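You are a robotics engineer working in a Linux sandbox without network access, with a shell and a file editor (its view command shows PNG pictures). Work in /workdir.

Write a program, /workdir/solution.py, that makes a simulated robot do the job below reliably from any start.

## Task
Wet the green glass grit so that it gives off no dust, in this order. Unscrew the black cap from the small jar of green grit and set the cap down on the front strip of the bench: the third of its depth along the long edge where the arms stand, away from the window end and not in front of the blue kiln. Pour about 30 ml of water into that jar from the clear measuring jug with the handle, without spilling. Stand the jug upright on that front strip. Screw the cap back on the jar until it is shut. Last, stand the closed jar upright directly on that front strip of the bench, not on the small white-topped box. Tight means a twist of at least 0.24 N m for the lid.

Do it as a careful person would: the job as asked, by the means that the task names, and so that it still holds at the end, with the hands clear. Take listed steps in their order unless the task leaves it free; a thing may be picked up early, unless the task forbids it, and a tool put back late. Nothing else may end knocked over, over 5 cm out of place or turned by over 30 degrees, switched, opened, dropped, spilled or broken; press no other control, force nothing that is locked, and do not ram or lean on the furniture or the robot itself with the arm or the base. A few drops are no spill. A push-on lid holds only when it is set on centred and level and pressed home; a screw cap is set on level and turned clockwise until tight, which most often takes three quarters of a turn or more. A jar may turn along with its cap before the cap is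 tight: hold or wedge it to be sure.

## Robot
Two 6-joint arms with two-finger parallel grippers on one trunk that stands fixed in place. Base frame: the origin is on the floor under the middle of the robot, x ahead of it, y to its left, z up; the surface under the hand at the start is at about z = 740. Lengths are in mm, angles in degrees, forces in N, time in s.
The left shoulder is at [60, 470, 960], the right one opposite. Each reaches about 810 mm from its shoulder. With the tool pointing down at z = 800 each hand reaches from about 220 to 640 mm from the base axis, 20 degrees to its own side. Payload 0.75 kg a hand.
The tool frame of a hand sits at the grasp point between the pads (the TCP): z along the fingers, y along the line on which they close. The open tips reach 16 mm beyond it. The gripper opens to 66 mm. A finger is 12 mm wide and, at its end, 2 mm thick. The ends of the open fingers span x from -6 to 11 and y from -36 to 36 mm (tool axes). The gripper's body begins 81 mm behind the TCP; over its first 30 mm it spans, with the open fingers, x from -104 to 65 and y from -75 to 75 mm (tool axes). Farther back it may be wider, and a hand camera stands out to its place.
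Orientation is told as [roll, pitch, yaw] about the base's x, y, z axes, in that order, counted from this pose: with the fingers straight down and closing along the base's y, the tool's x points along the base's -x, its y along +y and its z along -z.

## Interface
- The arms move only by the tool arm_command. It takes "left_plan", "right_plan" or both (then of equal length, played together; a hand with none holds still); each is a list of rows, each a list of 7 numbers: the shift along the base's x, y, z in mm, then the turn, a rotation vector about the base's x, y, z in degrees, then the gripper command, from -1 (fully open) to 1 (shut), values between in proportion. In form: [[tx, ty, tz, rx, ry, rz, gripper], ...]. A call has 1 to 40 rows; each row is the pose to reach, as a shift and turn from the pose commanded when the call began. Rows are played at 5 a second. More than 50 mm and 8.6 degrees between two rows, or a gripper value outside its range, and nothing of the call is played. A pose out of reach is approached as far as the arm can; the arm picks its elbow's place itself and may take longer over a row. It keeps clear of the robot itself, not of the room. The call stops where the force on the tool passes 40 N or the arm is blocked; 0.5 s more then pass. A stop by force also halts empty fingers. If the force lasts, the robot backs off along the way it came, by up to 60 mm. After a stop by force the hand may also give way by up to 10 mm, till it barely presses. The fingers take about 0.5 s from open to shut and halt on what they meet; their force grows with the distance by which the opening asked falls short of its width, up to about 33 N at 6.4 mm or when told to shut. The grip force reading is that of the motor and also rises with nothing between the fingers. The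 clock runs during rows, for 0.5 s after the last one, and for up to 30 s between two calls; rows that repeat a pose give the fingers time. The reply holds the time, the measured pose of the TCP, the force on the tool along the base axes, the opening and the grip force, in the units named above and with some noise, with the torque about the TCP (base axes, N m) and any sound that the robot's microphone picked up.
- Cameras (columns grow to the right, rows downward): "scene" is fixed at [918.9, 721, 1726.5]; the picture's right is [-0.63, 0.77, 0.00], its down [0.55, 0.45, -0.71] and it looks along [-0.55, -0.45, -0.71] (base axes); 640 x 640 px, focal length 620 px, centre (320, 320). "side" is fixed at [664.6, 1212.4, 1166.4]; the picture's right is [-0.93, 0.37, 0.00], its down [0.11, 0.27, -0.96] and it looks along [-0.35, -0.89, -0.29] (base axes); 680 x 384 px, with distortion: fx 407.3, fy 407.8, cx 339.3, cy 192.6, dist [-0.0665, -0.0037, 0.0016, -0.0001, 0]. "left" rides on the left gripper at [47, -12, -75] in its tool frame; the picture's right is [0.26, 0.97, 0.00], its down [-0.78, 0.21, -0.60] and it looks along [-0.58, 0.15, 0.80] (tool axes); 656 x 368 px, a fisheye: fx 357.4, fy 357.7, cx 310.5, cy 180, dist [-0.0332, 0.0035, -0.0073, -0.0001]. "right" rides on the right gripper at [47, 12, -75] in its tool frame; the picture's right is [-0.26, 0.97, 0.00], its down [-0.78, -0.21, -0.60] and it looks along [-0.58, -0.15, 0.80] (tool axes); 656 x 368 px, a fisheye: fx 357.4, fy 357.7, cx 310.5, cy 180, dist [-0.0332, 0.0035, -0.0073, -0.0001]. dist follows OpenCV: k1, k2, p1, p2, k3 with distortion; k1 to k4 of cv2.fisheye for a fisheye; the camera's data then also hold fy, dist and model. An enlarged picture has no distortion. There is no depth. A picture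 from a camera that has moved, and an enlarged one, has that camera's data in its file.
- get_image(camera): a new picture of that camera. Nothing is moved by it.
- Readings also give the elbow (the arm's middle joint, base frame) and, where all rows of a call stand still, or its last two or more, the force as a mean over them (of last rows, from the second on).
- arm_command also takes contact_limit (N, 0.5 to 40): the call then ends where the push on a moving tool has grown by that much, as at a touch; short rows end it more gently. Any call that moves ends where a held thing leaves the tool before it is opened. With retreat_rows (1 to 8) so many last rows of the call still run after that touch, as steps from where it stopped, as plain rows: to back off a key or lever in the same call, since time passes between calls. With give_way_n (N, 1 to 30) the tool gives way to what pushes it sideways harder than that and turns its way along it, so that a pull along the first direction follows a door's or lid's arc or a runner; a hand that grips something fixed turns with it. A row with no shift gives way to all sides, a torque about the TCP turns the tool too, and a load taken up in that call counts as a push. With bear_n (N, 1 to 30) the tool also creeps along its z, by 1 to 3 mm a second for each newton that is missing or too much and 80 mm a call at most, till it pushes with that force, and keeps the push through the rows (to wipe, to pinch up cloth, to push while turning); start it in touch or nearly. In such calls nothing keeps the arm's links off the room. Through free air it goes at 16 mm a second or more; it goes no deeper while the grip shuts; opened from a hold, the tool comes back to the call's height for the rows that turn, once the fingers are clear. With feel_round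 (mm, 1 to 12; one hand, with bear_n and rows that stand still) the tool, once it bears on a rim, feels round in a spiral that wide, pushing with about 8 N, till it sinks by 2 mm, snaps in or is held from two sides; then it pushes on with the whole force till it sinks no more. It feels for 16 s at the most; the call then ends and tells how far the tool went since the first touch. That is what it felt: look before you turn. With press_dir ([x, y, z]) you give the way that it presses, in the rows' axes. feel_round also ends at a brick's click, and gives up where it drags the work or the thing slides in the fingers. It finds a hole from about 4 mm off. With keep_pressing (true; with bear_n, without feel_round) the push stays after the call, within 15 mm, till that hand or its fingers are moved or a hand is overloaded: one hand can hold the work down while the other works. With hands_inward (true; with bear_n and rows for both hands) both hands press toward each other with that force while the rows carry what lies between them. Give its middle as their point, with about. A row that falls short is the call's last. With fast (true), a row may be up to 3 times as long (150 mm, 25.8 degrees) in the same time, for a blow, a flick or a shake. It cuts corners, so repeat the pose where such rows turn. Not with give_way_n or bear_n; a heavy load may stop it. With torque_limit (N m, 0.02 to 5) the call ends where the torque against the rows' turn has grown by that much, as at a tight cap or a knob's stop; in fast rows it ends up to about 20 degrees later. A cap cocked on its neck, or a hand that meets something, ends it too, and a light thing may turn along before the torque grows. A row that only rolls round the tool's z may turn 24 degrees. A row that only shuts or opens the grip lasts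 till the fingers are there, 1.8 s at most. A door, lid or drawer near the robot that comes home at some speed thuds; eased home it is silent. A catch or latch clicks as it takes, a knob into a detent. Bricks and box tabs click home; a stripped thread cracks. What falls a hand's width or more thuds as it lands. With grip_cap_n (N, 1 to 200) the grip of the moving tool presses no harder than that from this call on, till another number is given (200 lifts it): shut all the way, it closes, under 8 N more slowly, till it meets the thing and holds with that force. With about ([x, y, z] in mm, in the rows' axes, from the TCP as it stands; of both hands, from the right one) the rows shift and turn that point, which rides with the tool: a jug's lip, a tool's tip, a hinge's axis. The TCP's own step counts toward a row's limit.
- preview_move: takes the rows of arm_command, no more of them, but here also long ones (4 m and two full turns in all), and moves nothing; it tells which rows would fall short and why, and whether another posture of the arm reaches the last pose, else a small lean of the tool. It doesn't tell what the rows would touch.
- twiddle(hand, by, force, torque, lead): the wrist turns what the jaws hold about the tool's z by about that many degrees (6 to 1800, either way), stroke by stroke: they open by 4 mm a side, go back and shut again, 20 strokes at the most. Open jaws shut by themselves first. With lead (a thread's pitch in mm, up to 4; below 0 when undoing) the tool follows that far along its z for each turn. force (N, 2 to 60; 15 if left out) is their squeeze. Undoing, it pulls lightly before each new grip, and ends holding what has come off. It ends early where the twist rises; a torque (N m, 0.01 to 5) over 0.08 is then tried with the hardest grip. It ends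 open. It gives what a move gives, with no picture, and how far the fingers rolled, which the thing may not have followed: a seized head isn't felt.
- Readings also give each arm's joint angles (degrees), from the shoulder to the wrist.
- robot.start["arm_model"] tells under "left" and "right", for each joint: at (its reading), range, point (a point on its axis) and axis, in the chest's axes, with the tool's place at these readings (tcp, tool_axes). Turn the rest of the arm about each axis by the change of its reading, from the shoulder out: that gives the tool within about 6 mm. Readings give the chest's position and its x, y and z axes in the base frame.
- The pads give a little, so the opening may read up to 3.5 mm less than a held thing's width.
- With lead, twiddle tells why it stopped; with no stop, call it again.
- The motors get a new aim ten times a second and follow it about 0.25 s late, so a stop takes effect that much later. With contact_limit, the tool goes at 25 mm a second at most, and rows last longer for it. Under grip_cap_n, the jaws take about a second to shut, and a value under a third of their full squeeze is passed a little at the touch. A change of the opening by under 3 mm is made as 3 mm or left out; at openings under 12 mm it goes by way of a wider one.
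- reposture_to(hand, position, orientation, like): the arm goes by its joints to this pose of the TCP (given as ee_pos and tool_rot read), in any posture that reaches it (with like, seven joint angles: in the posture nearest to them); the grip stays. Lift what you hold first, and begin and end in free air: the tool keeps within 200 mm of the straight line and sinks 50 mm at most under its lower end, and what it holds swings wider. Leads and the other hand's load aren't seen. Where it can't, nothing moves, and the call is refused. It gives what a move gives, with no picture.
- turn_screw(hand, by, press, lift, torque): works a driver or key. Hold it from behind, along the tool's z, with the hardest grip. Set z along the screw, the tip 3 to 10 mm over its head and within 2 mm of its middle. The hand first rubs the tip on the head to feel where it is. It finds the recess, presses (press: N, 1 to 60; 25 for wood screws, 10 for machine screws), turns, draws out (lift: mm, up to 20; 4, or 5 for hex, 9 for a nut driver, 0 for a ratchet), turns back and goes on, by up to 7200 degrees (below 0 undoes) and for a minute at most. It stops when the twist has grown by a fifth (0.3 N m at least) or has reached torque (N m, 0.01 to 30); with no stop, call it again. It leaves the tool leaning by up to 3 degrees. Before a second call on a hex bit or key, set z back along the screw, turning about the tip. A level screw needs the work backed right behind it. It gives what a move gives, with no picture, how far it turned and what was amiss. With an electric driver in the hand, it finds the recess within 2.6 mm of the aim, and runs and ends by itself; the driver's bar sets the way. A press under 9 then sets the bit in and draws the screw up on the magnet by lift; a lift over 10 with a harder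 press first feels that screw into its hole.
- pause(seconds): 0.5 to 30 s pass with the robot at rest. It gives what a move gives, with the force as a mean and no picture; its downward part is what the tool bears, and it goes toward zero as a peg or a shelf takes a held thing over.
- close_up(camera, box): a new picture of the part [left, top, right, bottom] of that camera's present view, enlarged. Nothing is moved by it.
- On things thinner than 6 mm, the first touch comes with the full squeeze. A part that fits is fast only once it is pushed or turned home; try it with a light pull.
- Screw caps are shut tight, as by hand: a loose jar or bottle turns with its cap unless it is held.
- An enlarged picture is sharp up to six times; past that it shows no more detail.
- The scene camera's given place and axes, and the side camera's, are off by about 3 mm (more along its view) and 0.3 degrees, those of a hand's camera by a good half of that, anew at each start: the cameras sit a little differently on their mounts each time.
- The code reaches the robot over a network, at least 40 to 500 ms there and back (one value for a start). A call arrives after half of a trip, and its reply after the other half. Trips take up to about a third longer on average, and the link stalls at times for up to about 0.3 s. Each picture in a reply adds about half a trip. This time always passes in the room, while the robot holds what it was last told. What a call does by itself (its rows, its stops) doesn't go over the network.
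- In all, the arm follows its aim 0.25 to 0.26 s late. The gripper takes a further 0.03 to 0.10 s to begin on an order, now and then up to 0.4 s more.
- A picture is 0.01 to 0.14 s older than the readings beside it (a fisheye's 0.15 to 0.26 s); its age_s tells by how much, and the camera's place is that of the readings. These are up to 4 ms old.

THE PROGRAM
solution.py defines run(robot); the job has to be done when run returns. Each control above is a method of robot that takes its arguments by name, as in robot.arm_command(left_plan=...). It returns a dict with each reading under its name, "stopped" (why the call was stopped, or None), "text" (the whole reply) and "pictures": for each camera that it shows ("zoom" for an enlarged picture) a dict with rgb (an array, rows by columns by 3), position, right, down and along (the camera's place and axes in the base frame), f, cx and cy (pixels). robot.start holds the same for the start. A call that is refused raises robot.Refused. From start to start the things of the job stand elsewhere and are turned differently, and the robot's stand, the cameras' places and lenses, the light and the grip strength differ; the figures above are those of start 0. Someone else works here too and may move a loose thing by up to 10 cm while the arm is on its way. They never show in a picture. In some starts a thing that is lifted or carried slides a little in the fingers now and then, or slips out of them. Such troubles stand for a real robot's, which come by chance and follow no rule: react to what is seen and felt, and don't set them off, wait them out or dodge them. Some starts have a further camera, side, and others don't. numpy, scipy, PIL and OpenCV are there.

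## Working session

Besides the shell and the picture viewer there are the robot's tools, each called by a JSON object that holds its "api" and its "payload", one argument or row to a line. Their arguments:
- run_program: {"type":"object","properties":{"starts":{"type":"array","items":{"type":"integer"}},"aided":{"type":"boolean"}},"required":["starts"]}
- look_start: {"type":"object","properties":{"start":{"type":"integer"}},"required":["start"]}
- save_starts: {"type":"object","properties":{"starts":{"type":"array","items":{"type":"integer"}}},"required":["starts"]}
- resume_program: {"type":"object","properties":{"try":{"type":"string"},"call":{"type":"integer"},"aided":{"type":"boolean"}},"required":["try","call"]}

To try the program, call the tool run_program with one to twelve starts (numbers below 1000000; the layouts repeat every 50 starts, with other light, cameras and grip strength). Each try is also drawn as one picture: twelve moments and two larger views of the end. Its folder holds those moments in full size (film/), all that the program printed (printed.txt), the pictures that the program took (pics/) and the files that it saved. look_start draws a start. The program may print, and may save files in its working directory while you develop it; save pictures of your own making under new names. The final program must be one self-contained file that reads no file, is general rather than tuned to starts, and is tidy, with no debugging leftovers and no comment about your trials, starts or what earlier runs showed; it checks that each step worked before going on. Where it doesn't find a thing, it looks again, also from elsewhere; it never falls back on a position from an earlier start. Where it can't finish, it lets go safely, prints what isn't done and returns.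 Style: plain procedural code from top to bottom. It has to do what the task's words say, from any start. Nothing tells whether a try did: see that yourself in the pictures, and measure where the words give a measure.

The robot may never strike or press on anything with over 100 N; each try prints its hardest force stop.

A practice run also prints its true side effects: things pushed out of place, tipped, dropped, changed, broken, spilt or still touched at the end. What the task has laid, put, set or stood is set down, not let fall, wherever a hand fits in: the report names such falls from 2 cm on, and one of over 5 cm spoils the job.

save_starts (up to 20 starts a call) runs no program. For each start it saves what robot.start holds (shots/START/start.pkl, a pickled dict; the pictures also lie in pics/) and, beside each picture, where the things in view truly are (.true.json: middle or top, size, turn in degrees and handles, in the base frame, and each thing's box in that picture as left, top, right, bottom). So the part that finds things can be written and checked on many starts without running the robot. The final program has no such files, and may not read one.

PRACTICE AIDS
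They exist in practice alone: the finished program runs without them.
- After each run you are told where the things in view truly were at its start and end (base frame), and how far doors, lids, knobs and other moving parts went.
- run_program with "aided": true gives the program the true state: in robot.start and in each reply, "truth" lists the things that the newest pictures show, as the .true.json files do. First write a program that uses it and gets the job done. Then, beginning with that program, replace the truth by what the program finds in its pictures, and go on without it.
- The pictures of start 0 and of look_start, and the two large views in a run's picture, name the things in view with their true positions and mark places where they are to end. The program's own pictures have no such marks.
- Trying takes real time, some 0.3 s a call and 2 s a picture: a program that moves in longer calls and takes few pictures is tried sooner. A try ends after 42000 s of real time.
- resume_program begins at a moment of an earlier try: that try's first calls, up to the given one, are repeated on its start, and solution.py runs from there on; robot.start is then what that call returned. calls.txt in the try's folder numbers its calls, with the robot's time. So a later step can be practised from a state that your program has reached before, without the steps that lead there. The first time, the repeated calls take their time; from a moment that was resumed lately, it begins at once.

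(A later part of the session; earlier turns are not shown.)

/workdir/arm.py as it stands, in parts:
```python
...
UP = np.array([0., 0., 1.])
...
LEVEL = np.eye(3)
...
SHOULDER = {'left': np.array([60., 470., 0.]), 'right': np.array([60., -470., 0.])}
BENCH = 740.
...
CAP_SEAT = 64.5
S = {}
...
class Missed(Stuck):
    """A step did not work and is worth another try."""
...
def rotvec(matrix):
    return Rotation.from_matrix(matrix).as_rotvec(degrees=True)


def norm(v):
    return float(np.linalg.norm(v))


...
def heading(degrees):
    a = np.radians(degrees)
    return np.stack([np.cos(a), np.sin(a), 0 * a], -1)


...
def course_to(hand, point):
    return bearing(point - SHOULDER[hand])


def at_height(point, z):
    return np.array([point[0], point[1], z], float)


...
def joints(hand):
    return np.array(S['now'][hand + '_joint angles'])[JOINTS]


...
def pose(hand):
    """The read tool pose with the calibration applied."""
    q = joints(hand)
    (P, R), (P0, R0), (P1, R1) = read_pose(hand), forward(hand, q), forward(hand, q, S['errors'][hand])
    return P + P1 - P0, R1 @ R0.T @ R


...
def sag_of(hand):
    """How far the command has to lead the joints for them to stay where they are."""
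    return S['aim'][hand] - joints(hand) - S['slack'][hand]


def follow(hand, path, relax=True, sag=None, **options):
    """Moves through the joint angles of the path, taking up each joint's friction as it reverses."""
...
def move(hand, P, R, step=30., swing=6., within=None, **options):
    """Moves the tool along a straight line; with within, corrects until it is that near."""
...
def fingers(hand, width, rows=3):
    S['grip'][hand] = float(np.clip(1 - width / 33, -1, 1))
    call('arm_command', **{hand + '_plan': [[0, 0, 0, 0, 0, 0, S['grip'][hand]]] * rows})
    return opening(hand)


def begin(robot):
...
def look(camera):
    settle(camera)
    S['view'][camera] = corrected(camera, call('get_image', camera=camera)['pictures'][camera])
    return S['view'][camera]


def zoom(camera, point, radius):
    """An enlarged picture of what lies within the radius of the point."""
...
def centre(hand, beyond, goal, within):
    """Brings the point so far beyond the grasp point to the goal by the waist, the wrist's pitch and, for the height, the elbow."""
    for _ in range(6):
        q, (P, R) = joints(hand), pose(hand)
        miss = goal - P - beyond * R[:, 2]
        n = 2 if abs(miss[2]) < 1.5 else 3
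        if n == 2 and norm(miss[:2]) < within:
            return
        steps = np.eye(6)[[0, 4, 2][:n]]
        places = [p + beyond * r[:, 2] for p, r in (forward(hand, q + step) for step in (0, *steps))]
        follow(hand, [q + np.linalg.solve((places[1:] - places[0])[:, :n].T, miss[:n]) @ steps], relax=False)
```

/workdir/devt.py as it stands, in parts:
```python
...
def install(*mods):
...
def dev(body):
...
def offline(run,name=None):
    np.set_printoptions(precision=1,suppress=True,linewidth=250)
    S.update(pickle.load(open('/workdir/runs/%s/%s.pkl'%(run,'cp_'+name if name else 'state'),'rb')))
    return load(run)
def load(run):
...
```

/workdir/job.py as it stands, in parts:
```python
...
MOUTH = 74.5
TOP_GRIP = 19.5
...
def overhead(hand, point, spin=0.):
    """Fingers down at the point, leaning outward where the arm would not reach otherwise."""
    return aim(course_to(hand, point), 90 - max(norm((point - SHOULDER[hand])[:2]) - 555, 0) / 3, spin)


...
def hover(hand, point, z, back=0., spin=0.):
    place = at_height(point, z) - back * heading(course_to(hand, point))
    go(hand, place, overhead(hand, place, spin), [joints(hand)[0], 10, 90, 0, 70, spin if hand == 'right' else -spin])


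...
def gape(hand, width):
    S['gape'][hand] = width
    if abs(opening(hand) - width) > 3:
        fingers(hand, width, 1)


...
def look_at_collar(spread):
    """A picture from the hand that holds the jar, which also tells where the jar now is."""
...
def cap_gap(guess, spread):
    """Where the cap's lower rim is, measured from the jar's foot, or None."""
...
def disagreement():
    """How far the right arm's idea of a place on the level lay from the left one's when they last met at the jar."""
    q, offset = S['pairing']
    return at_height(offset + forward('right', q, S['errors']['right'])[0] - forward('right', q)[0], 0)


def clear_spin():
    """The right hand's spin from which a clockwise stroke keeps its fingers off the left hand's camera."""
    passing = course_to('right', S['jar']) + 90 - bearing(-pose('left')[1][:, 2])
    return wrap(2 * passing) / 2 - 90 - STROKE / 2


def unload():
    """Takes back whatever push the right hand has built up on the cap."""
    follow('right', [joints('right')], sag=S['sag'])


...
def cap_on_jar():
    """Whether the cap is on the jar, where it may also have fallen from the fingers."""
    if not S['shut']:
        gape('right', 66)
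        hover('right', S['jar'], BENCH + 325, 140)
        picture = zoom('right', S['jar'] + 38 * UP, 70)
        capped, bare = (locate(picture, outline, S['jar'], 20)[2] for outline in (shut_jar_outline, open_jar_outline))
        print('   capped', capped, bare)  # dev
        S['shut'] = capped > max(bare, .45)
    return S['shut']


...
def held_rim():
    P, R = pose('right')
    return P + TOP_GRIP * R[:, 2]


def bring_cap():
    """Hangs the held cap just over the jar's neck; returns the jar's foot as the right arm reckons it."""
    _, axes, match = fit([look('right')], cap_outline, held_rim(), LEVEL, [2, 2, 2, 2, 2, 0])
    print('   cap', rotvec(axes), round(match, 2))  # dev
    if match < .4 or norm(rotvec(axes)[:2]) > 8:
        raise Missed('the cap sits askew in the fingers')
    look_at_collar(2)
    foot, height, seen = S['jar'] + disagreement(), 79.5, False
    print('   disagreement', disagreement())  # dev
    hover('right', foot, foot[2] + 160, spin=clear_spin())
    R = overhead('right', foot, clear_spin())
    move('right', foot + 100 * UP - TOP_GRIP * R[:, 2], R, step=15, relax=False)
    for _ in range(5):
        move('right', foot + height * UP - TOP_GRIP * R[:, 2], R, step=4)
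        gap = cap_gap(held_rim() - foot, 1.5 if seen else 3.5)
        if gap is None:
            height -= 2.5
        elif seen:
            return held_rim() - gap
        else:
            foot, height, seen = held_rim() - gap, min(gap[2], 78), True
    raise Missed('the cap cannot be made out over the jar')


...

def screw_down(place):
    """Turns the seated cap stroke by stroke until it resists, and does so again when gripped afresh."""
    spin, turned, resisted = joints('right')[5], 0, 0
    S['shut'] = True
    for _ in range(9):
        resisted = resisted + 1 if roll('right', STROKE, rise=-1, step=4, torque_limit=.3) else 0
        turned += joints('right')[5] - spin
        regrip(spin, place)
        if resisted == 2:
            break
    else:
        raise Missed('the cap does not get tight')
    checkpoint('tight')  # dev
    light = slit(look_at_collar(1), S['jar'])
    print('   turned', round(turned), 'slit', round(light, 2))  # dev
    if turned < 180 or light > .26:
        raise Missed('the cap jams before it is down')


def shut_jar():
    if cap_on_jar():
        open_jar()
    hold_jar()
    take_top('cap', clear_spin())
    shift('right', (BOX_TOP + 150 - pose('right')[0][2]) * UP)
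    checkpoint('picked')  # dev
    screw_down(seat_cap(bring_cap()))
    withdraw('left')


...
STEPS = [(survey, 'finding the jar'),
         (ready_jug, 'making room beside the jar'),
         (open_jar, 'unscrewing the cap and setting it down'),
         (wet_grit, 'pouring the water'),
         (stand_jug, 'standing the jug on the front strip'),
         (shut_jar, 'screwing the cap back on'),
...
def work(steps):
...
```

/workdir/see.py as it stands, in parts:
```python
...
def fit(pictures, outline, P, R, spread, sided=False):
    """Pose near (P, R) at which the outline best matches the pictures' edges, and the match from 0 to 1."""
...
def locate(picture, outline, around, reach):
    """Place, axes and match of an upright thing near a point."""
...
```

```bash
cd /workdir && python3 - <<'E'
t=open('job.py').read()
a=t.index('def bring_cap():'); b=t.index('def screw_down(place):')
t=t[:a]+'''def cap_axis():
    """The axis of the cap in the right hand, in that hand's own axes."""
    _, axes, match = fit([look('right')], cap_outline, held_rim(), LEVEL, [2, 2, 2, 4, 4, 0])
    print('   cap', rotvec(axes), round(match, 2))  # dev
    if match < .4 or norm(rotvec(axes)[:2]) > 8:
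        raise Missed('the cap sits askew in the fingers')
    return axes[:, 2] @ pose('right')[1]


def sink(by):
    """Lowers the right hand by its shoulder alone, which leaves the other joints where their friction holds them."""
    shoulder, drop = np.eye(6)[1], np.degrees(by / norm((held_rim() - SHOULDER['right'])[:2]))
    follow('right', [joints('right') + drop * s * shoulder for s in np.linspace(.2, 1, 5)], relax=False,
           sag=np.where(shoulder, S['sag'], sag_of('right')))


def bring_cap():
    """Hangs the held cap just over the jar's neck; returns the jar's foot as the right arm reckons it."""
    look_at_collar(2)
    foot = S['jar'] + disagreement()
    print('   disagreement', disagreement())  # dev
    hover('right', foot, foot[2] + 160, spin=clear_spin())
    R = overhead('right', foot, clear_spin())
    move('right', foot + 100 * UP - TOP_GRIP * R[:, 2], R, step=15, relax=False)
    move('right', foot + 79.5 * UP - TOP_GRIP * R[:, 2], R, step=4)
    S['sag'] = sag_of('right')
    for _ in range(4):
        gap = cap_gap(held_rim() - foot, 3.5)
        if gap is not None:
            return held_rim() - gap
        sink(3)
    raise Missed('the cap cannot be made out over the jar')


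def seat_cap(foot):
    """Lowers the cap over the neck, centring it by what the hand at the jar sees; returns where to grip it.

    On the rim it is only pushed lightly, since more would cock it. Sinking draws the hand in, so it aims a little beyond.
    """
    outward = heading(course_to('right', foot))
    for attempt in range(9):
        centre('right', TOP_GRIP, (foot + .2 * max((held_rim() - foot)[2] - MOUTH, 0) * outward)[:2], .45)
        height = (held_rim() - foot)[2]
        sink(max(height - (76.5 if attempt == 0 else 66.5 if height < 72.3 else 70.5 - attempt / 2), 0))
        gap = cap_gap(held_rim() - foot, 1.5)
        if gap is None:
            break
        if attempt and gap[2] < 70.5:
            return at_height(pose('right')[0], foot[2] + CAP_SEAT + TOP_GRIP)
        sight = S['jar'] + gap - S['view']['left']['position']
        foot = held_rim() - gap - sight * np.clip(MOUTH - gap[2], -2.5, 0) / sight[2] * (attempt > 0)
    unload()
    raise Missed('the cap does not go over the neck')


'''+t[b:]
def sub(a,b):
    global t
    assert t.count(a)==1,a; t=t.replace(a,b)
sub('''    screw_down(seat_cap(bring_cap()))
''','''    axis = cap_axis()
    place = seat_cap(bring_cap())
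    cocked = norm(cap_axis() - axis)
    print('   cocked', round(np.degrees(cocked), 1))  # dev
    if cocked > np.radians(5):
        raise Missed('the cap is cocked on the neck')
    screw_down(place)
''')
sub('''    """Whether the cap is on the jar, where it may also have fallen from the fingers."""
    if not S['shut']:
        gape('right', 66)
        hover('right', S['jar'], BENCH + 325, 140)
        picture = zoom('right', S['jar'] + 38 * UP, 70)
        capped, bare = (locate(picture, outline, S['jar'], 20)[2] for outline in (shut_jar_outline, open_jar_outline))
        print('   capped', capped, bare)  # dev
        S['shut'] = capped > max(bare, .45)
    return S['shut']
''','''    """Looks whether the cap is on the jar, where it may also have fallen from the fingers."""
    gape('right', 66)
    hover('right', S['jar'], BENCH + 325, 140)
    picture = zoom('right', S['jar'] + 38 * UP, 70)
    capped, bare = (locate(picture, outline, S['jar'], 20)[2] for outline in (shut_jar_outline, open_jar_outline))
    print('   capped', round(capped, 2), round(bare, 2))  # dev
    if max(capped, bare) > .55:
        S['shut'] = capped > bare
    return S['shut']
''')
open('job.py','w').write(t)
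t=open('arm.py').read()
sub('''    """Brings the point so far beyond the grasp point to the goal by the waist, the wrist's pitch and, for the height, the elbow."""
    for _ in range(6):
        q, (P, R) = joints(hand), pose(hand)
        miss = goal - P - beyond * R[:, 2]
        n = 2 if abs(miss[2]) < 1.5 else 3
''','''    """Brings a point beyond the grasp point to the goal by the waist, the wrist and, if a height is given, the elbow."""
    for _ in range(6):
        q, (P, R) = joints(hand), pose(hand)
        miss = goal - (P + beyond * R[:, 2])[:len(goal)]
        n = 2 if norm(miss[2:]) < 1.5 else 3
''')
open('arm.py','w').write(t)
E
grep -h "capped" runs/03[34]*/out.txt | sort | uniq -c | sort -k3 | head -40; ls *.py | tr '\n' ' '; cat exp31.py 2>/dev/null | head -40
```

```text
      1    capped 0.44275343585113924 0.7659352836834546
      1    capped 0.44589222723095145 0.7413879979698329
      1    capped 0.4502027489684126 0.7263898386895007
      1    capped 0.450204776988028 0.7485822719214184
      1    capped 0.45086561580946033 0.7454551580546375
      1    capped 0.4575353910664158 0.7323977180779319
      1    capped 0.45883514734352215 0.7269232044575937
      1    capped 0.4663962294857603 0.7751658116938269
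      1    capped 0.46640721724130807 0.7425759696330753
      1    capped 0.46986190356910856 0.7422742729832897
      1    capped 0.4748123966996025 0.7485285337067116
      1    capped 0.47732230322772506 0.7588856317924542
      1    capped 0.48626929066484864 0.76542837020454
      1    capped 0.48746533025442706 0.7617414561779872
      1    capped 0.4893905300019567 0.7386837311678002
      1    capped 0.49109033894191556 0.7538451761353303
      1    capped 0.4929453990024457 0.7206015854186374
      1    capped 0.4954746499342667 0.8029462604596445
      1    capped 0.4960070335525254 0.727212161511521
      1    capped 0.49967737045928157 0.7686478334959187
      1    capped 0.4998207548802554 0.7444756167417051
      1    capped 0.5039538494953257 0.7658756236310541
      1    capped 0.5076975615455358 0.8307950339048155
      1    capped 0.507961478268739 0.7913681944842228
      1    capped 0.5138299924430796 0.7942469895285342
      1    capped 0.5144799615015297 0.7037011102672269
      1    capped 0.5145217904789341 0.7924214102848092
      1    capped 0.5433906161759419 0.798349378606734
      1    capped 0.5545234138572938 0.8168697802700299
ana1.py ana2.py ana3.py arm.py arm_029.py arm_030.py arm_033.py core.py devt.py dv.py exp.py job.py job0.py job_026.py job_027.py job_029.py job_030.py job_033.py lg.py lib.py old_fitting.py see.py see_026.py see_029.py see_030.py see_033.py sheet.py sm.py solution.py t1.py t10.py t11.py t12.py t13.py t14.py t15.py t16.py t17.py t18.py t19.py t2.py t20.py t21.py t22.py t23.py t24.py t25.py t26.py t27.py t28.py t29.py t3.py t30.py t31.py t32.py t33.py t34.py t35.py t36.py t37.py t38.py t39.py t4.py t40.py t41.py t42.py t43.py t44.py t45.py t46.py t47.py t48.py t49.py t5.py t50.py t51.py t52.py t53.py t54.py t6.py t7.py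 t8.py t9.py vis.py 
```

```bash
cd /workdir && cat > t55.py <<'E'
import sys,glob,numpy as np
import arm,see,job,devt
from arm import *
from see import *
for d in sorted(glob.glob('runs/034_start*')):
    L=devt.offline(d[5:])
    e=[e for e in L if e['tag']=='examine'][-1]
    if e['camera']!='right_zoom': continue
    print(d[5:],[round(locate(e['picture'],o,S['jar'],20)[2],2) for o in (shut_jar_outline,open_jar_outline)])
E
python3 t55.py; cat > solution.py <<'E'
import sys,os; sys.path.insert(0,'/workdir')
import arm, see, job, devt
from job import *
def body():
    job.work(STEPS[:3])
    real=job.seat_cap
    def skew(off):
        def f(foot):
            job.centre('right', TOP_GRIP, (foot+off)[:2], .45)
            job.sink((held_rim()-foot)[2]-66)
            job.cap_gap(held_rim()-foot,1.5)
            try: job.cap_axis()
            except Missed: pass
            return real(held_rim()-job.cap_gap(held_rim()-foot,1.5))
        return f
    for k in range(3):
        print('ROUND',k)
        def step():
            if k==1 and not S.get('skewed'):
                S['skewed']=True; job.seat_cap=skew(np.array([2.2 if int(S['box'][0])%2 else -1.2,0,0]))
            else: job.seat_cap=real
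            job.shut_jar()
        job.work([(step,'shut')])
def run(robot):
    arm.begin(robot); devt.install(see,job); devt.dev(body)
E
```

```text
034_start29 [0.84, 0.56]
034_start33 [0.84, 0.51]
034_start34 [0.81, 0.54]
034_start36 [0.73, 0.36]
034_start38 [0.85, 0.54]
034_start50 [0.71, 0.35]
034_start53 [0.77, 0.49]
034_start56 [0.85, 0.52]
034_start59 [0.83, 0.54]
034_start60 [0.84, 0.53]
034_start62 [0.8, 0.4]
```

```bash
cd /workdir && sed -i "s/        job.work(\[(step,'shut')\])/        job.work([(step,'shut')]); job.let_go()/" solution.py && tail -4 solution.py
```

```text
            job.shut_jar()
        job.work([(step,'shut')]); job.let_go()
def run(robot):
    arm.begin(robot); devt.install(see,job); devt.dev(body)
```

{"api": "run_program", "payload": {
  "starts": [61,63,65,75,81,54,83,85],
  "aided": true
}}

```text
start 61: the program ran to its end; ended at 651 s after 395 calls; force stops 0; side effects: none; picture: runs/035_start61/film.png
truly, at the start (base frame, mm): green frit jar middle [380.0, -200.0, 842.0], turned -90.0 degrees; lid middle [380.0, -200.0, 876.0], turned -90.0 degrees; bench front strip top [400.0, 100.0, 740.0], turned -90.0 degrees; measuring jug middle [370.0, 185.0, 812.0], turned 159.0 degrees; dark lens box middle [380.0, -200.0, 773.0], turned -90.0 degrees; ultraviolet lamp slider middle [555.0, -79.0, 769.0], slid to -0.0 (shut 0.0, open 8.0); lighter button middle [555.0, 187.0, 761.0], slid to -0.0 (shut 0.0, open 6.0); ultraviolet hand lamp middle [555.0, -77.0, 754.0], turned -90.0 degrees
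truly, at the end (base frame, mm): green frit jar middle [368.0, -195.0, 842.0], turned -89.0 degrees; lid middle [368.0, -195.0, 876.0], turned -178.0 degrees; bench front strip top [400.0, 100.0, 740.0], turned -90.0 degrees; measuring jug middle [429.0, 188.0, 812.0], turned 71.0 degrees; dark lens box middle [380.0, -200.0, 773.0], turned -90.0 degrees; coral base on its handle middle [574.0, 491.0, 767.0], turned -90.0 degrees; lighter button middle [555.0, 187.0, 761.0], slid to -0.0 (shut 0.0, open 6.0); spark lighter middle [555.0, 157.0, 750.0], turned -90.0 degrees; scrap glass tin middle [600.0, -385.0, 770.0], turned -90.0 degrees; quench jar middle [625.0, -280.0, 790.0], turned -90.0 degrees; lid middle [635.0, -195.0, 810.0], turned -90.0 degrees; coral rod end middle [608.0, -385.0, 747.0], turned -84.0 degrees; white rod end middle [624.0, -385.0, 747.0], turned -76.0 degrees; ultraviolet lamp slider middle [555.0, -79.0, 769.0], slid to -0.0 (shut 0.0, open 8.0); coral frit jar middle [635.0, -195.0, 776.0], turned -90.0 degrees; glass mashing tweezers middle [600.0, 175.0, 748.0], turned -90.0 degrees
truly, parts that move: ultraviolet lamp slider slides from 0 (shut) to 8 (open) mm: -0 at the start, -0 to -0 on the way, -0 at the end; lighter button slides from 0 (shut) to 6 (open) mm: -0 at the start, -0 to -0 on the way, -0 at the end; tweezer arm turns from 0 (shut) to 5 (open) degrees: -0 at the start, -0 to -0 on the way, -0 at the end; kiln door turns from 0 (shut) to 92 (open) degrees: 0 at the start, 0 to 0 on the way, 0 at the end; kiln rod flap turns from 0 (shut) to 120 (open) degrees: -0 at the start, -0 to -0 on the way, -0 at the end; top drawer slides from 0 (shut) to 290 (open) mm: 0 at the start, 0 to 0 on the way, 0 at the end

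start 63: the program ran to its end; ended at 767 s after 509 calls; force stops 0; side effects: none; picture: runs/035_start63/film.png
truly, at the start (base frame, mm): green frit jar middle [330.0, -100.0, 842.0], turned -90.0 degrees; lid middle [330.0, -100.0, 876.0], turned -90.0 degrees; bench front strip top [350.0, 200.0, 740.0], turned -90.0 degrees; measuring jug middle [357.0, 220.0, 812.0], turned 147.0 degrees; dark lens box middle [330.0, -100.0, 773.0], turned -90.0 degrees; ultraviolet lamp slider middle [505.0, 21.0, 769.0], slid to -0.0 (shut 0.0, open 8.0); ultraviolet hand lamp middle [505.0, 23.0, 754.0], turned -90.0 degrees; lid middle [585.0, -95.0, 810.0], turned -90.0 degrees; lid middle [600.0, -30.0, 810.0], turned -90.0 degrees; quench jar middle [575.0, -180.0, 790.0], turned -90.0 degrees; coral frit jar middle [585.0, -95.0, 776.0], turned -90.0 degrees; lighter button middle [505.0, 287.0, 761.0], slid to -0.0 (shut 0.0, open 6.0)
truly, at the end (base frame, mm): green frit jar middle [324.0, -75.0, 842.0], turned -80.0 degrees; lid middle [324.0, -75.0, 876.0], turned -165.0 degrees; bench front strip top [350.0, 200.0, 740.0], turned -90.0 degrees; measuring jug middle [402.0, 177.0, 812.0], turned 56.0 degrees; lighter button middle [505.0, 287.0, 761.0], slid to -0.0 (shut 0.0, open 6.0); spark lighter middle [505.0, 258.0, 750.0], turned -90.0 degrees; dark lens box middle [330.0, -100.0, 773.0], turned -90.0 degrees; cobalt rod end middle [526.0, -285.0, 747.0], turned -100.0 degrees; scrap glass tin middle [550.0, -285.0, 770.0], turned -90.0 degrees; sea green rod end middle [542.0, -285.0, 747.0], turned -92.0 degrees; glass mashing tweezers middle [550.0, 275.0, 748.0], turned -90.0 degrees; coral rod end middle [558.0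, -285.0, 747.0], turned -84.0 degrees; kiln door middle [610.0, -534.0, 918.0], turned to 0.0 degrees (shut 0.0, open 92.0); tweezer arm middle [562.0, 253.0, 748.0], turned to -0.0 degrees (shut 0.0, open 5.0); white rod end middle [574.0, -285.0, 747.0], turned -76.0 degrees; quench jar middle [575.0, -180.0, 790.0], turned -90.0 degrees
truly, parts that move: ultraviolet lamp slider slides from 0 (shut) to 8 (open) mm: -0 at the start, -0 to -0 on the way, -0 at the end; lighter button slides from 0 (shut) to 6 (open) mm: -0 at the start, -0 to -0 on the way, -0 at the end; tweezer arm turns from 0 (shut) to 5 (open) degrees: -0 at the start, -0 to -0 on the way, -0 at the end; kiln door turns from 0 (shut) to 92 (open) degrees: 0 at the start, 0 to 0 on the way, 0 at the end; kiln rod flap turns from 0 (shut) to 120 (open) degrees: -0 at the start, -0 to -0 on the way, -0 at the end

start 65: the program ran to its end; ended at 774 s after 454 calls; force stops 0; side effects: none; picture: runs/035_start65/film.png
truly, at the start (base frame, mm): green frit jar middle [380.0, -150.0, 842.0], turned -90.0 degrees; lid middle [380.0, -150.0, 876.0], turned -90.0 degrees; bench front strip top [400.0, 150.0, 740.0], turned -90.0 degrees; measuring jug middle [421.0, 56.0, 812.0], turned 174.0 degrees; dark lens box middle [380.0, -150.0, 773.0], turned -90.0 degrees; ultraviolet lamp slider middle [555.0, -29.0, 769.0], slid to -0.0 (shut 0.0, open 8.0); ultraviolet hand lamp middle [555.0, -27.0, 754.0], turned -90.0 degrees
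truly, at the end (base frame, mm): green frit jar middle [378.0, -152.0, 842.0], turned -104.0 degrees; lid middle [378.0, -152.0, 876.0], turned -127.0 degrees; bench front strip top [400.0, 150.0, 740.0], turned -90.0 degrees; measuring jug middle [456.0, 165.0, 812.0], turned 63.0 degrees; dark lens box middle [379.0, -150.0, 773.0], turned -90.0 degrees; lighter button middle [555.0, 237.0, 761.0], slid to -0.0 (shut 0.0, open 6.0); spark lighter middle [555.0, 207.0, 750.0], turned -90.0 degrees; scrap glass tin middle [600.0, -335.0, 770.0], turned -90.0 degrees; coral base on its handle middle [574.0, 541.0, 767.0], turned -90.0 degrees; glass mashing tweezers middle [600.0, 225.0, 748.0], turned -90.0 degrees; coral rod end middle [608.0, -335.0, 747.0], turned -84.0 degrees; quench jar middle [625.0, -230.0, 790.0], turned -90.0 degrees; white rod end middle [624.0, -335.0, 747.0], turned -76.0 degrees; tweezer arm middle [612.0, 203.0, 748.0], turned to -0.0 degrees (shut 0.0, open 5.0); lid middle [635.0, -145.0, 810.0], turned -90.0 degrees; tungsten pick middle [645.0, 240.0, 747.0], turned -90.0 degrees
truly, parts that move: ultraviolet lamp slider slides from 0 (shut) to 8 (open) mm: -0 at the start, -0 to -0 on the way, -0 at the end; lighter button slides from 0 (shut) to 6 (open) mm: -0 at the start, -0 to -0 on the way, -0 at the end; tweezer arm turns from 0 (shut) to 5 (open) degrees: -0 at the start, -0 to -0 on the way, -0 at the end; kiln door turns from 0 (shut) to 92 (open) degrees: 0 at the start, 0 to 0 on the way, 0 at the end; kiln rod flap turns from 0 (shut) to 120 (open) degrees: -0 at the start, -0 to -0 on the way, -0 at the end; top drawer slides from 0 (shut) to 290 (open) mm: 0 at the start, 0 to 0 on the way, 0 at the end

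start 75: the program ran to its end; ended at 666 s after 399 calls; force stops 0; side effects: none; picture: runs/035_start75/film.png
truly, at the start (base frame, mm): green frit jar middle [430.0, -200.0, 842.0], turned -90.0 degrees; lid middle [430.0, -200.0, 876.0], turned -90.0 degrees; bench front strip top [450.0, 100.0, 740.0], turned -90.0 degrees; measuring jug middle [459.0, 2.0, 812.0], turned -102.0 degrees; dark lens box middle [430.0, -200.0, 773.0], turned -90.0 degrees
truly, at the end (base frame, mm): green frit jar middle [424.0, -193.0, 842.0], turned -70.0 degrees; lid middle [424.0, -193.0, 876.0], turned 162.0 degrees; bench front strip top [450.0, 100.0, 740.0], turned -90.0 degrees; measuring jug middle [499.0, 224.0, 812.0], turned 70.0 degrees; dark lens box middle [430.0, -199.0, 773.0], turned -90.0 degrees; lighter button middle [605.0, 187.0, 761.0], slid to -0.0 (shut 0.0, open 6.0); spark lighter middle [605.0, 158.0, 750.0], turned -90.0 degrees; coral base on its handle middle [624.0, 491.0, 767.0], turned -90.0 degrees; scrap glass tin middle [650.0, -385.0, 770.0], turned -90.0 degrees; quench jar middle [675.0, -280.0, 790.0], turned -90.0 degrees; lid middle [685.0, -195.0, 810.0], turned -90.0 degrees
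truly, parts that move: ultraviolet lamp slider slides from 0 (shut) to 8 (open) mm: -0 at the start, -0 to -0 on the way, -0 at the end; lighter button slides from 0 (shut) to 6 (open) mm: -0 at the start, -0 to -0 on the way, -0 at the end; tweezer arm turns from 0 (shut) to 5 (open) degrees: -0 at the start, -0 to -0 on the way, -0 at the end; kiln door turns from 0 (shut) to 92 (open) degrees: 0 at the start, 0 to 0 on the way, 0 at the end; kiln rod flap turns from 0 (shut) to 120 (open) degrees: -0 at the start, -0 to -0 on the way, -0 at the end; top drawer slides from 0 (shut) to 290 (open) mm: 0 at the start, 0 to 0 on the way, 0 at the end

start 81: the program ran to its end; ended at 972 s after 628 calls; force stops 0; side effects: none; picture: runs/035_start81/film.png
truly, at the start (base frame, mm): green frit jar middle [330.0, -200.0, 842.0], turned -90.0 degrees; lid middle [330.0, -200.0, 876.0], turned -90.0 degrees; bench front strip top [350.0, 100.0, 740.0], turned -90.0 degrees; measuring jug middle [318.0, 41.0, 812.0], turned -98.0 degrees; dark lens box middle [330.0, -200.0, 773.0], turned -90.0 degrees; ultraviolet lamp slider middle [505.0, -79.0, 769.0], slid to -0.0 (shut 0.0, open 8.0); ultraviolet hand lamp middle [505.0, -77.0, 754.0], turned -90.0 degrees; lighter button middle [505.0, 187.0, 761.0], slid to -0.0 (shut 0.0, open 6.0); lid middle [585.0, -195.0, 810.0], turned -90.0 degrees; spark lighter middle [505.0, 158.0, 750.0], turned -90.0 degrees; quench jar middle [575.0, -280.0, 790.0], turned -90.0 degrees; glass mashing tweezers middle [550.0, 175.0, 748.0], turned -90.0 degrees; tweezer arm middle [562.0, 153.0, 748.0], turned to -0.0 degrees (shut 0.0, open 5.0); lid middle [600.0, -130.0, 810.0], turned -90.0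 degrees; cobalt rod end middle [526.0, -385.0, 747.0], turned -100.0 degrees; scrap glass tin middle [550.0, -385.0, 770.0], turned -90.0 degrees
truly, at the end (base frame, mm): green frit jar middle [336.0, -199.0, 842.0], turned -84.0 degrees; lid middle [336.0, -199.0, 876.0], turned 42.0 degrees; bench front strip top [350.0, 100.0, 740.0], turned -90.0 degrees; measuring jug middle [381.0, 122.0, 812.0], turned 60.0 degrees; dark lens box middle [335.0, -202.0, 773.0], turned -90.0 degrees; lighter button middle [505.0, 187.0, 761.0], slid to -0.0 (shut 0.0, open 6.0); coral base on its handle middle [524.0, 491.0, 767.0], turned -90.0 degrees; spark lighter middle [505.0, 158.0, 750.0], turned -90.0 degrees; cobalt rod end middle [526.0, -385.0, 747.0], turned -100.0 degrees; scrap glass tin middle [550.0, -385.0, 770.0], turned -90.0 degrees; quench jar middle [575.0, -280.0, 790.0], turned -90.0 degrees; lid middle [585.0, -195.0, 810.0], turned -90.0 degrees; coral rod end middle [558.0, -385.0, 747.0], turned -84.0 degrees; white rod end middle [574.0, -385.0, 747.0], turned -76.0 degrees; glass mashing tweezers middle [550.0, 175.0, 748.0], turned -90.0 degrees; coral frit jar middle [585.0, -195.0, 776.0], turned -90.0 degrees
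truly, parts that move: ultraviolet lamp slider slides from 0 (shut) to 8 (open) mm: -0 at the start, -0 to -0 on the way, -0 at the end; lighter button slides from 0 (shut) to 6 (open) mm: -0 at the start, -0 to -0 on the way, -0 at the end; tweezer arm turns from 0 (shut) to 5 (open) degrees: -0 at the start, -0 to -0 on the way, -0 at the end; kiln door turns from 0 (shut) to 92 (open) degrees: 0 at the start, 0 to 0 on the way, 0 at the end; kiln rod flap turns from 0 (shut) to 120 (open) degrees: -0 at the start, -0 to -0 on the way, -0 at the end; top drawer slides from 0 (shut) to 290 (open) mm: 0 at the start, 0 to 0 on the way, 0 at the end

start 54: the program ran to its end; ended at 734 s after 433 calls; force stops 0; side effects: none; picture: runs/035_start54/film.png
truly, at the start (base frame, mm): green frit jar middle [430.0, -200.0, 842.0], turned -90.0 degrees; lid middle [430.0, -200.0, 876.0], turned -90.0 degrees; bench front strip top [450.0, 100.0, 740.0], turned -90.0 degrees; measuring jug middle [463.0, -17.0, 812.0], turned 9.0 degrees; dark lens box middle [430.0, -200.0, 773.0], turned -90.0 degrees
truly, at the end (base frame, mm): green frit jar middle [420.0, -194.0, 842.0], turned -78.0 degrees; lid middle [420.0, -194.0, 876.0], turned -165.0 degrees; bench front strip top [450.0, 100.0, 740.0], turned -90.0 degrees; measuring jug middle [477.0, 245.0, 812.0], turned 78.0 degrees; dark lens box middle [430.0, -200.0, 773.0], turned -90.0 degrees; lighter button middle [605.0, 187.0, 761.0], slid to -0.0 (shut 0.0, open 6.0); spark lighter middle [605.0, 157.0, 750.0], turned -90.0 degrees; coral base on its handle middle [624.0, 491.0, 767.0], turned -90.0 degrees; scrap glass tin middle [650.0, -385.0, 770.0], turned -90.0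 degrees; quench jar middle [675.0, -280.0, 790.0], turned -90.0 degrees; lid middle [685.0, -195.0, 810.0], turned -90.0 degrees
truly, parts that move: ultraviolet lamp slider slides from 0 (shut) to 8 (open) mm: -0 at the start, -0 to -0 on the way, -0 at the end; lighter button slides from 0 (shut) to 6 (open) mm: -0 at the start, -0 to -0 on the way, -0 at the end; tweezer arm turns from 0 (shut) to 5 (open) degrees: -0 at the start, -0 to -0 on the way, -0 at the end; kiln door turns from 0 (shut) to 92 (open) degrees: 0 at the start, 0 to 0 on the way, 0 at the end; kiln rod flap turns from 0 (shut) to 120 (open) degrees: -0 at the start, -0 to -0 on the way, -0 at the end; top drawer slides from 0 (shut) to 290 (open) mm: 0 at the start, 0 to 0 on the way, 0 at the end

start 83: the program ran to its end; ended at 639 s after 407 calls; force stops 0; side effects: none; picture: runs/035_start83/film.png
truly, at the start (base frame, mm): green frit jar middle [330.0, -150.0, 842.0], turned -90.0 degrees; lid middle [330.0, -150.0, 876.0], turned -90.0 degrees; bench front strip top [350.0, 150.0, 740.0], turned -90.0 degrees; measuring jug middle [301.0, 81.0, 812.0], turned -25.0 degrees; dark lens box middle [330.0, -150.0, 773.0], turned -90.0 degrees; lid middle [585.0, -145.0, 810.0], turned -90.0 degrees; quench jar middle [575.0, -230.0, 790.0], turned -90.0 degrees; scrap glass tin middle [550.0, -335.0, 770.0], turned -90.0 degrees; cobalt rod end middle [526.0, -335.0, 747.0], turned -100.0 degrees; sea green rod end middle [542.0, -335.0, 747.0], turned -92.0 degrees; lid middle [600.0, -80.0, 810.0], turned -90.0 degrees; coral frit jar middle [585.0, -145.0, 776.0], turned -90.0 degrees; coral rod end middle [558.0, -335.0, 747.0], turned -84.0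 degrees; ultraviolet lamp slider middle [505.0, -29.0, 769.0], slid to -0.0 (shut 0.0, open 8.0); white rod end middle [574.0, -335.0, 747.0], turned -76.0 degrees; ultraviolet hand lamp middle [505.0, -27.0, 754.0], turned -90.0 degrees
truly, at the end (base frame, mm): green frit jar middle [340.0, -136.0, 842.0], turned -92.0 degrees; lid middle [340.0, -136.0, 876.0], turned 175.0 degrees; bench front strip top [350.0, 150.0, 740.0], turned -90.0 degrees; measuring jug middle [391.0, 135.0, 812.0], turned 48.0 degrees; dark lens box middle [331.0, -150.0, 773.0], turned -90.0 degrees; lighter button middle [505.0, 237.0, 761.0], slid to -0.0 (shut 0.0, open 6.0); spark lighter middle [505.0, 208.0, 750.0], turned -90.0 degrees; cobalt rod end middle [526.0, -335.0, 747.0], turned -100.0 degrees; scrap glass tin middle [550.0, -335.0, 770.0], turned -90.0 degrees; sea green rod end middle [542.0, -335.0, 747.0], turned -92.0 degrees; coral base on its handle middle [524.0, 541.0, 767.0], turned -90.0 degrees; glass mashing tweezers middle [550.0, 225.0, 748.0], turned -90.0 degrees; quench jar middle [575.0, -230.0, 790.0], turned -90.0 degrees; coral rod end middle [558.0, -335.0, 747.0], turned -84.0 degrees; white rod end middle [574.0, -335.0, 747.0], turned -76.0 degrees; tweezer arm middle [562.0, 203.0, 748.0], turned to -0.0 degrees (shut 0.0, open 5.0)
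truly, parts that move: ultraviolet lamp slider slides from 0 (shut) to 8 (open) mm: -0 at the start, -0 to -0 on the way, -0 at the end; lighter button slides from 0 (shut) to 6 (open) mm: -0 at the start, -0 to -0 on the way, -0 at the end; tweezer arm turns from 0 (shut) to 5 (open) degrees: -0 at the start, -0 to -0 on the way, -0 at the end; kiln door turns from 0 (shut) to 92 (open) degrees: 0 at the start, 0 to 0 on the way, 0 at the end; kiln rod flap turns from 0 (shut) to 120 (open) degrees: -0 at the start, -0 to -0 on the way, -0 at the end

start 85: the program ran to its end; ended at 789 s after 457 calls; force stops 0; side effects: none; picture: runs/035_start85/film.png
truly, at the start (base frame, mm): green frit jar middle [380.0, -200.0, 842.0], turned -90.0 degrees; lid middle [380.0, -200.0, 876.0], turned -90.0 degrees; bench front strip top [400.0, 100.0, 740.0], turned -90.0 degrees; measuring jug middle [371.0, 130.0, 812.0], turned 105.0 degrees; dark lens box middle [380.0, -200.0, 773.0], turned -90.0 degrees; ultraviolet lamp slider middle [555.0, -79.0, 769.0], slid to -0.0 (shut 0.0, open 8.0); lid middle [635.0, -195.0, 810.0], turned -90.0 degrees; ultraviolet hand lamp middle [555.0, -77.0, 754.0], turned -90.0 degrees; lighter button middle [555.0, 187.0, 761.0], slid to -0.0 (shut 0.0, open 6.0); lid middle [650.0, -130.0, 810.0], turned -90.0 degrees
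truly, at the end (base frame, mm): green frit jar middle [377.0, -199.0, 842.0], turned -93.0 degrees; lid middle [377.0, -199.0, 876.0], turned -180.0 degrees; bench front strip top [400.0, 100.0, 740.0], turned -90.0 degrees; measuring jug middle [434.0, 178.0, 812.0], turned 68.0 degrees; dark lens box middle [381.0, -199.0, 773.0], turned -91.0 degrees; coral base on its handle middle [574.0, 491.0, 767.0], turned -90.0 degrees; lighter button middle [555.0, 187.0, 761.0], slid to -0.0 (shut 0.0, open 6.0); spark lighter middle [555.0, 158.0, 750.0], turned -90.0 degrees; scrap glass tin middle [600.0, -385.0, 770.0], turned -90.0 degrees; quench jar middle [625.0, -280.0, 790.0], turned -90.0 degrees; lid middle [635.0, -195.0, 810.0], turned -90.0 degrees; coral rod end middle [608.0, -385.0, 747.0], turned -84.0 degrees; white rod end middle [624.0, -385.0, 747.0], turned -76.0 degrees; coral frit jar middle [635.0, -195.0, 776.0], turned -90.0 degrees; glass mashing tweezers middle [600.0, 175.0, 748.0], turned -90.0 degrees; ultraviolet lamp slider middle [555.0, -79.0, 769.0], slid to -0.0 (shut 0.0, open 8.0)
truly, parts that move: ultraviolet lamp slider slides from 0 (shut) to 8 (open) mm: -0 at the start, -0 to -0 on the way, -0 at the end; lighter button slides from 0 (shut) to 6 (open) mm: -0 at the start, -0 to -0 on the way, -0 at the end; tweezer arm turns from 0 (shut) to 5 (open) degrees: -0 at the start, -0 to -0 on the way, -0 at the end; kiln door turns from 0 (shut) to 92 (open) degrees: 0 at the start, 0 to 0 on the way, 0 at the end; kiln rod flap turns from 0 (shut) to 120 (open) degrees: -0 at the start, -0 to -0 on the way, -0 at the end; top drawer slides from 0 (shut) to 290 (open) mm: 0 at the start, 0 to 0 on the way, 0 at the end
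```

```bash
cd /workdir; cat > t56.py <<'E'
import sys,glob,re,numpy as np
import devt
for d in sorted(glob.glob('runs/%s_start*'%sys.argv[1])):
    L=devt.load(d[5:])
    tr=[]
    for e in L:
        if e['tag']=='look_at_collar':
            T=e['truth']; j,l=T['green frit jar'],T['lid']; g=np.array(l['centre'])-j['centre']
            tr.append('(%d %d %d t%d/%d)'%(g[0],g[1],g[2]+30,l['tilt'],j['tilt']))
    print('==',d[5:]); o=''; k=-1; on=False;c=0;n=0
    for l in open(d+'/out.txt').read().split('\n'):
        m=re.match(r' *(\d+) +[\d.]+ [lr] ',l)
        if m: n=int(m.group(1))
        if l.startswith('   collar'): k+=1
        if 'centre<seat' in l: c+=1
        if l.startswith('   disagreement'): on=True
        if l.startswith('   cap '): o+=' cap'+re.sub(' +',' ',l[7:]).replace(' 0. ]',']').replace('[ ','[')
        if on and l.startswith('   gap') and float(l.split()[-1])>.38: o+=' c%d%s%s'%(c,re.sub(' +',' ',l[7:l.index(']')+1]).replace('[ ','['),tr[k]); c=0
        if l.startswith('   cocked'): o+=l
        if l.startswith(('   turned','TROUBLE','Stopped','Traceback')): print(n,o,l); o=''; on=False
E
python3 t56.py 035
```

```text
== 035_start54
170  cap[-2.4 0.8] 0.83 c0[-0.3 -0.4 80.4](-1 1 81 t0/0) c2[2. 2. 78.3](2 2 77 t1/0) c2[-0.8 -1.1 73.8](-1 -1 74 t1/0) c2[0.6 0.9 73.5](1 1 72 t0/0) c2[0.2 0.1 67.9](-1 1 67 t1/1) cap[-4.2 -0.4] 0.73   cocked 1.8    turned 264 slit 0.15
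296  cap[-4.5 2.3] 0.82 c0[1.4 0.8 79.4](1 2 78 t0/0) c0[1.3 1. 74.4](2 1 73 t1/0) cap[-4.4 0.5] 0.7 c0[1.4 1. 74.5](2 1 73 t2/0) c6[0.3 -0. 67.8](1 0 67 t1/1) c0[0.1 0.3 68.3](0 0 67 t1/1) cap[-3.6 -1.5] 0.7   cocked 3.3    turned 268 slit -0.01
424  cap[-2.2 -0.] 0.82 c0[-1.1 -0.8 81. ](-1 1 82 t0/0) c3[1.2 2. 78.5](1 3 77 t1/0) c6[2.3 1.3 74.3](2 1 73 t0/0) c2[-0.2 -0.4 71.6](-1 -1 70 t1/0) c3[0.5 -0.7 66.7](0 1 66 t1/1) cap[-3. -1.5] 0.74   cocked 1.2    turned 265 slit 0.07
== 035_start61
158  cap[-2.9 0.5] 0.76 c0[3.3 -1.1 77.7](3 -1 76 t0/0) c6[1.2 -0.6 76.7](1 -1 75 t0/0) c1[-0.3 0.5 73.9](0 1 72 t0/0) c3[-0.6 -0.3 71.4](-1 0 69 t1/0) c2[0.2 0.1 68.1](0 0 67 t1/1) cap[-3. -0.5] 0.64   cocked 0.5    turned 270 slit -0.03
272  cap[-2.4 0.3] 0.78 c0[1.5 -1.6 80.3](1 1 81 t0/0) c0[0.1 0.1 70.5](0 0 68 t1/0) cap[-3. 0. 0.] 0.61 c0[0.1 0.4 70.3](0 0 68 t1/0) c0[0.1 0. 69.8](0 0 68 t1/0) c0[0.2 0.2 68.1](0 0 66 t1/1) cap[-4. -0.4] 0.62   cocked 1.1    turned 264 slit 0.02
386  cap[-2.3 -1.3] 0.75 c0[0.5 0.8 80.7](0 2 80 t0/0) c1[0.9 1.4 77.9](0 2 77 t0/0) c4[-0.4 -0.3 71.7](-1 0 70 t1/0) c0[0.4 -0.5 68.4](0 0 66 t1/1) cap[-2.8 -1.4] 0.63   cocked 0.7    turned 263 slit -0.01
== 035_start63
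127  cap[-1.9 0.5] 0.82 c0[0.3 0.6 79.9](0 0 79 t0/0) c0[-0.4 0.8 77.3](-1 0 76 t0/0) c2[0.5 0.4 72.2](0 0 70 t0/0) c1[0.1 0.9 68.9](0 0 67 t0/1) cap[-2.1 -2.8] 0.68   cocked 3.0    turned 266 slit -0.02
283  cap[-1. -1.1] 0.81 c0[2.9 2.3 83.2](3 1 81 t1/0) c0[1.4 -0.8 76.2](1 -3 73 t1/1) cap[-2.3 -0.5] 0.68 c0[1.4 -0.7 76.3](2 -3 73 t1/1) c6[1.1 0. 78.3](2 -4 73 t1/1) c6[1.7 -1.7 75.9](2 -4 73 t1/1) c6[-0.5 -0.4 76.5](-1 -1 72 t1/4) c6[-1.7 2.7 75.5](-2 3 72 t4/5) c6[-0.1 2.3 70. ](-1 1 67 t3/3) cap[-1. -5.8] 0.66   cocked 4.6    turned 269 slit -0.02
316  TROUBLE step the jar was not in the middle of the box
422  cap[0.8 -2.4] 0.82 c0[0.3 -5.2 80.3](0 -2 81 t3/0) c6[0.5 -0.2 77.3](1 3 78 t4/0) c4[0. 3.8 76.3](0 4 74 t4/0) c6[-0.1 2.8 75.4](0 3 74 t3/1) c3[-0.9 2.6 76.1](0 1 73 t2/2) c0[-1.1 2.3 75. ](0 0 73 t1/2) c6[0.4 2.4 69.7](0 -1 68 t3/3) cap[-3.4 -3.6] 0.7   cocked 5.6 TROUBLE step the cap is cocked on the neck
500  cap[-3.7 1.] 0.8 c0[-3.4 0.7 81.1](-3 0 79 t0/0) c2[0.7 1.1 77.3](1 0 75 t1/0) c3[0.2 1.3 71.1](1 0 68 t1/0) c6[0.2 1.5 69.4](1 0 67 t1/1) cap[-0.5 -1.8] 0.69   cocked 3.4    turned 266 slit -0.01
== 035_start65
48  TROUBLE open_jar the right hand did not get hold of the jar
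175  cap[-1.4 -0.9] 0.84 c0[-0.7 -0.1 81. ](-1 -1 79 t0/0) c6[-0.2 0.5 79. ](0 1 77 t0/0) c6[0.8 0.1 72.6](1 1 71 t0/0) c6[0.6 0. 69.5](0 1 68 t1/0) cap[-3.6 -0.8] 0.7   cocked 2.4    turned 266 slit 0.15
303  cap[-1. -1. 0.] 0.84 c0[1.6 1.7 74.7](2 2 73 t0/0) cap[-3.2 -1.3] 0.7 c0[1.7 1.7 74.6](2 2 73 t0/0) c2[-0.8 -0.4 72.6](-1 -1 71 t1/0) c2[0.2 0.4 72.6](0 0 71 t0/0) c2[0.2 0. 68. ](0 1 67 t0/0) cap[1.5 -2.8] 0.73   cocked 3.2    turned 263 slit 0.15
384  TROUBLE step the jar was not in the middle of the box
445  cap[-1.5 -0.2] 0.84 c0[-4.4 1.2 80.5](-5 2 80 t1/1) c1[1.6 1.6 79.5](1 2 78 t0/1) c2[-1.4 -1.3 74.2](-2 -1 73 t1/0) c4[0. -0.1 67.9](0 0 67 t1/1) cap[-0.1 -3.9] 0.72   cocked 3.8    turned 265 slit 0.09
== 035_start75
129  cap[-2.3 1.4] 0.78 c0[-0.1 1.2 83.9](0 2 83 t1/0) c3[1.1 1.2 78.1](1 1 76 t0/0) c1[-0.4 0.1 71.5](0 0 69 t1/0) c0[0.1 0.3 69.6](0 0 66 t1/0) cap[-3.2 -1.1] 0.67   cocked 2.1    turned 266 slit -0.0
266  cap[-0.5 0.1] 0.75 c0[3.4 0.3 81.5](3 1 81 t0/0) c0[2.9 -1. 74.4](3 -1 72 t1/0) cap[-3.1 0.3] 0.72 c0[2.9 -0.6 74.9](3 0 72 t2/1) c6[0.3 1.5 73.7](1 0 69 t7/2) c2[0.4 1.2 73. ](1 -1 68 t6/1) c1[0.6 1.3 70.2](2 -2 67 t6/4) cap[-2.9 3.4] 0.68   cocked 2.7    turned 287 slit 0.12
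390  cap[-1.5 -0.5] 0.75 c0[-1.5 -2.4 81.8](-2 0 82 t0/0) c3[-0. 3.9 79.1](0 4 77 t1/0) c6[0.5 1.5 74.6](1 2 74 t0/0) c6[-0. 0.3 68.4](0 0 66 t0/0) cap[-1.6 -0.4] 0.66   cocked 0.4    turned 268 slit 0.1
== 035_start81
131  cap[-2.6 0.2] 0.81 c0[-0.3 -0.9 81.1](-1 1 81 t0/0) c5[-0.1 1.7 78.9](0 1 77 t0/0) c6[-0.6 0. 74.1](0 0 72 t0/1) c6[-0. 0.6 68.5](0 1 66 t1/1) cap[10. 9.9] 0.69 TROUBLE step the cap sits askew in the fingers
210  cap[-2.4 0.2] 0.83 c0[-0.5 -0.3 78.4](-1 1 78 t0/0) c4[-0.6 1. 76.9](-1 1 76 t0/0) c2[0.2 -0.8 70.1](0 0 69 t1/0) cap[-2.4 -1.5] 0.64   cocked 1.4    turned 318 slit 0.14
311  cap[-1.6 -0.6] 0.81 c0[0.3 0.4 81. ](0 1 80 t0/0) c0[-2.1 0.8 74.1](-2 0 72 t3/1) cap[-2.2 -5.1] 0.64 c0[-2. -0.8 72.3](-2 0 72 t4/1) c4[0.1 -1.9 66.3](0 0 67 t5/1) c6[0.1 -1.8 66.4](-1 0 68 t6/0) cap[4.4 3.8] 0.65   cocked 8.2 TROUBLE step the cap is cocked on the neck
392  cap[-3.7 1.1] 0.81 c0[-1. 1.2 81.4](-2 3 82 t0/0) c6[1.4 2.7 80.4](1 3 80 t0/0) c5[1.3 1.5 74.1](1 1 73 t1/0) c1[0.3 0.1 70.6](1 0 68 t2/1) c0[0.1 0.6 68.4](0 0 66 t1/1) cap[-3. -1.6] 0.67   cocked 3.1    turned 264 slit 0.1
533  cap[-2.6 -1.2] 0.81 c0[0.1 0.9 82. ](-1 3 82 t1/0) c6[0.4 2.5 76.8](0 2 74 t0/0) c4[1.3 1.9 74.4](1 0 71 t5/0) c3[0.5 2.5 72.3](1 0 68 t7/1) c3[2.2 0.8 76.2](3 -4 67 t6/8) c6[0.1 2.6 76. ](2 -2 68 t5/2) c12[-1.4 3.4 76. ](1 0 66 t1/1) c6[-1.6 3.3 77.3](1 0 66 t1/1) c5[-2.5 3. 77. ](0 0 66 t0/0) TROUBLE step the cap does not go over the neck
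619  cap[-2.2 -0.4] 0.81 c0[-3.2 0.6 81.7](-4 3 83 t0/1) c6[-1. 2.8 80.1](-1 3 78 t0/1) c6[0.6 2. 73.9](1 1 73 t1/0) c2[0.3 0.9 69.1](0 -1 67 t3/1) cap[-5.4 0.4] 0.65   cocked 2.2    turned 360 slit -0.02
== 035_start83
154  cap[-1.9 0.4] 0.81 c0[-1.9 1.1 82.4](-2 0 81 t0/0) c6[0.8 -0.1 80.1](1 -1 78 t0/0) c5[0.5 -0.7 73.2](0 -1 71 t1/0) c3[0.2 0. 68. ](1 1 67 t1/1) cap[-2.4 -0.5] 0.65   cocked 0.5    turned 264 slit 0.16
279  cap[-3. 0.2] 0.79 c0[-5.6 1. 81.5](-5 2 81 t0/0) c0[-2.6 -0.3 74.3](-3 0 73 t0/0) cap[-2.3 -0.5] 0.6 c0[-2.7 -0.2 74.1](-3 0 73 t0/0) c6[0. -0.5 68.5](0 0 68 t2/1) c6[0.1 -0.1 68.2](0 0 67 t2/1) cap[-0.9 -4.6] 0.64   cocked 4.2    turned 269 slit 0.18
398  cap[-1. -1.2] 0.8 c0[-1.5 1. 80.7](-1 2 80 t0/0) c3[-0. -0. 79.](0 0 78 t0/0) c3[0.2 1.2 74.2](0 2 73 t1/0) c4[0.3 -0. 68. ](0 0 67 t1/1) cap[-2.6 0.1] 0.7   cocked 1.8    turned 270 slit 0.13
== 035_start85
151  cap[-0.9 0.9] 0.81 c0[-2.2 2.2 84.7](-3 1 84 t0/0) c6[1.1 1. 77.4](0 0 76 t0/0) c1[0.3 -0.4 71.5](-1 -1 69 t1/0) c2[0.2 0.6 68.4](0 0 66 t0/0) cap[-3.3 -0.7] 0.7   cocked 2.9    turned 269 slit 0.11
302  cap[-2.6 -0.7] 0.81 c0[-3.2 -0.1 84.8](-3 -1 83 t0/0) c0[0.4 -0.2 75.7](0 -2 72 t1/0) cap[-1.9 0.1] 0.69 c0[0.7 0.2 76.1](0 -2 72 t2/0) c0[0.8 0.2 76.3](0 -2 72 t2/0) c2[0.8 -0.2 76.2](1 -2 72 t1/0) c6[0. 2. 77.](-1 1 71 t3/4) c6[-0.6 3.5 74.6](-1 2 68 t2/4) c4[-0. 2.6 71.1](0 -1 66 t1/1) c6[0.4 2.2 70.1](1 -1 67 t2/2) cap[-0.3 -0.5] 0.71   cocked 2.3    turned 270 slit -0.0
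383  TROUBLE step the jar was not in the middle of the box
448  cap[-2. 0.3] 0.79 c0[-0.7 1.6 81.7](-1 2 80 t0/0) c6[0.6 0.8 76.5](0 1 75 t0/0) c1[-0.5 0.1 72.3](-1 0 70 t1/0) c3[0. -0. 68.1](0 0 66 t0/0) cap[-3.3 -2.1] 0.71   cocked 2.5    turned 272 slit 0.03
```

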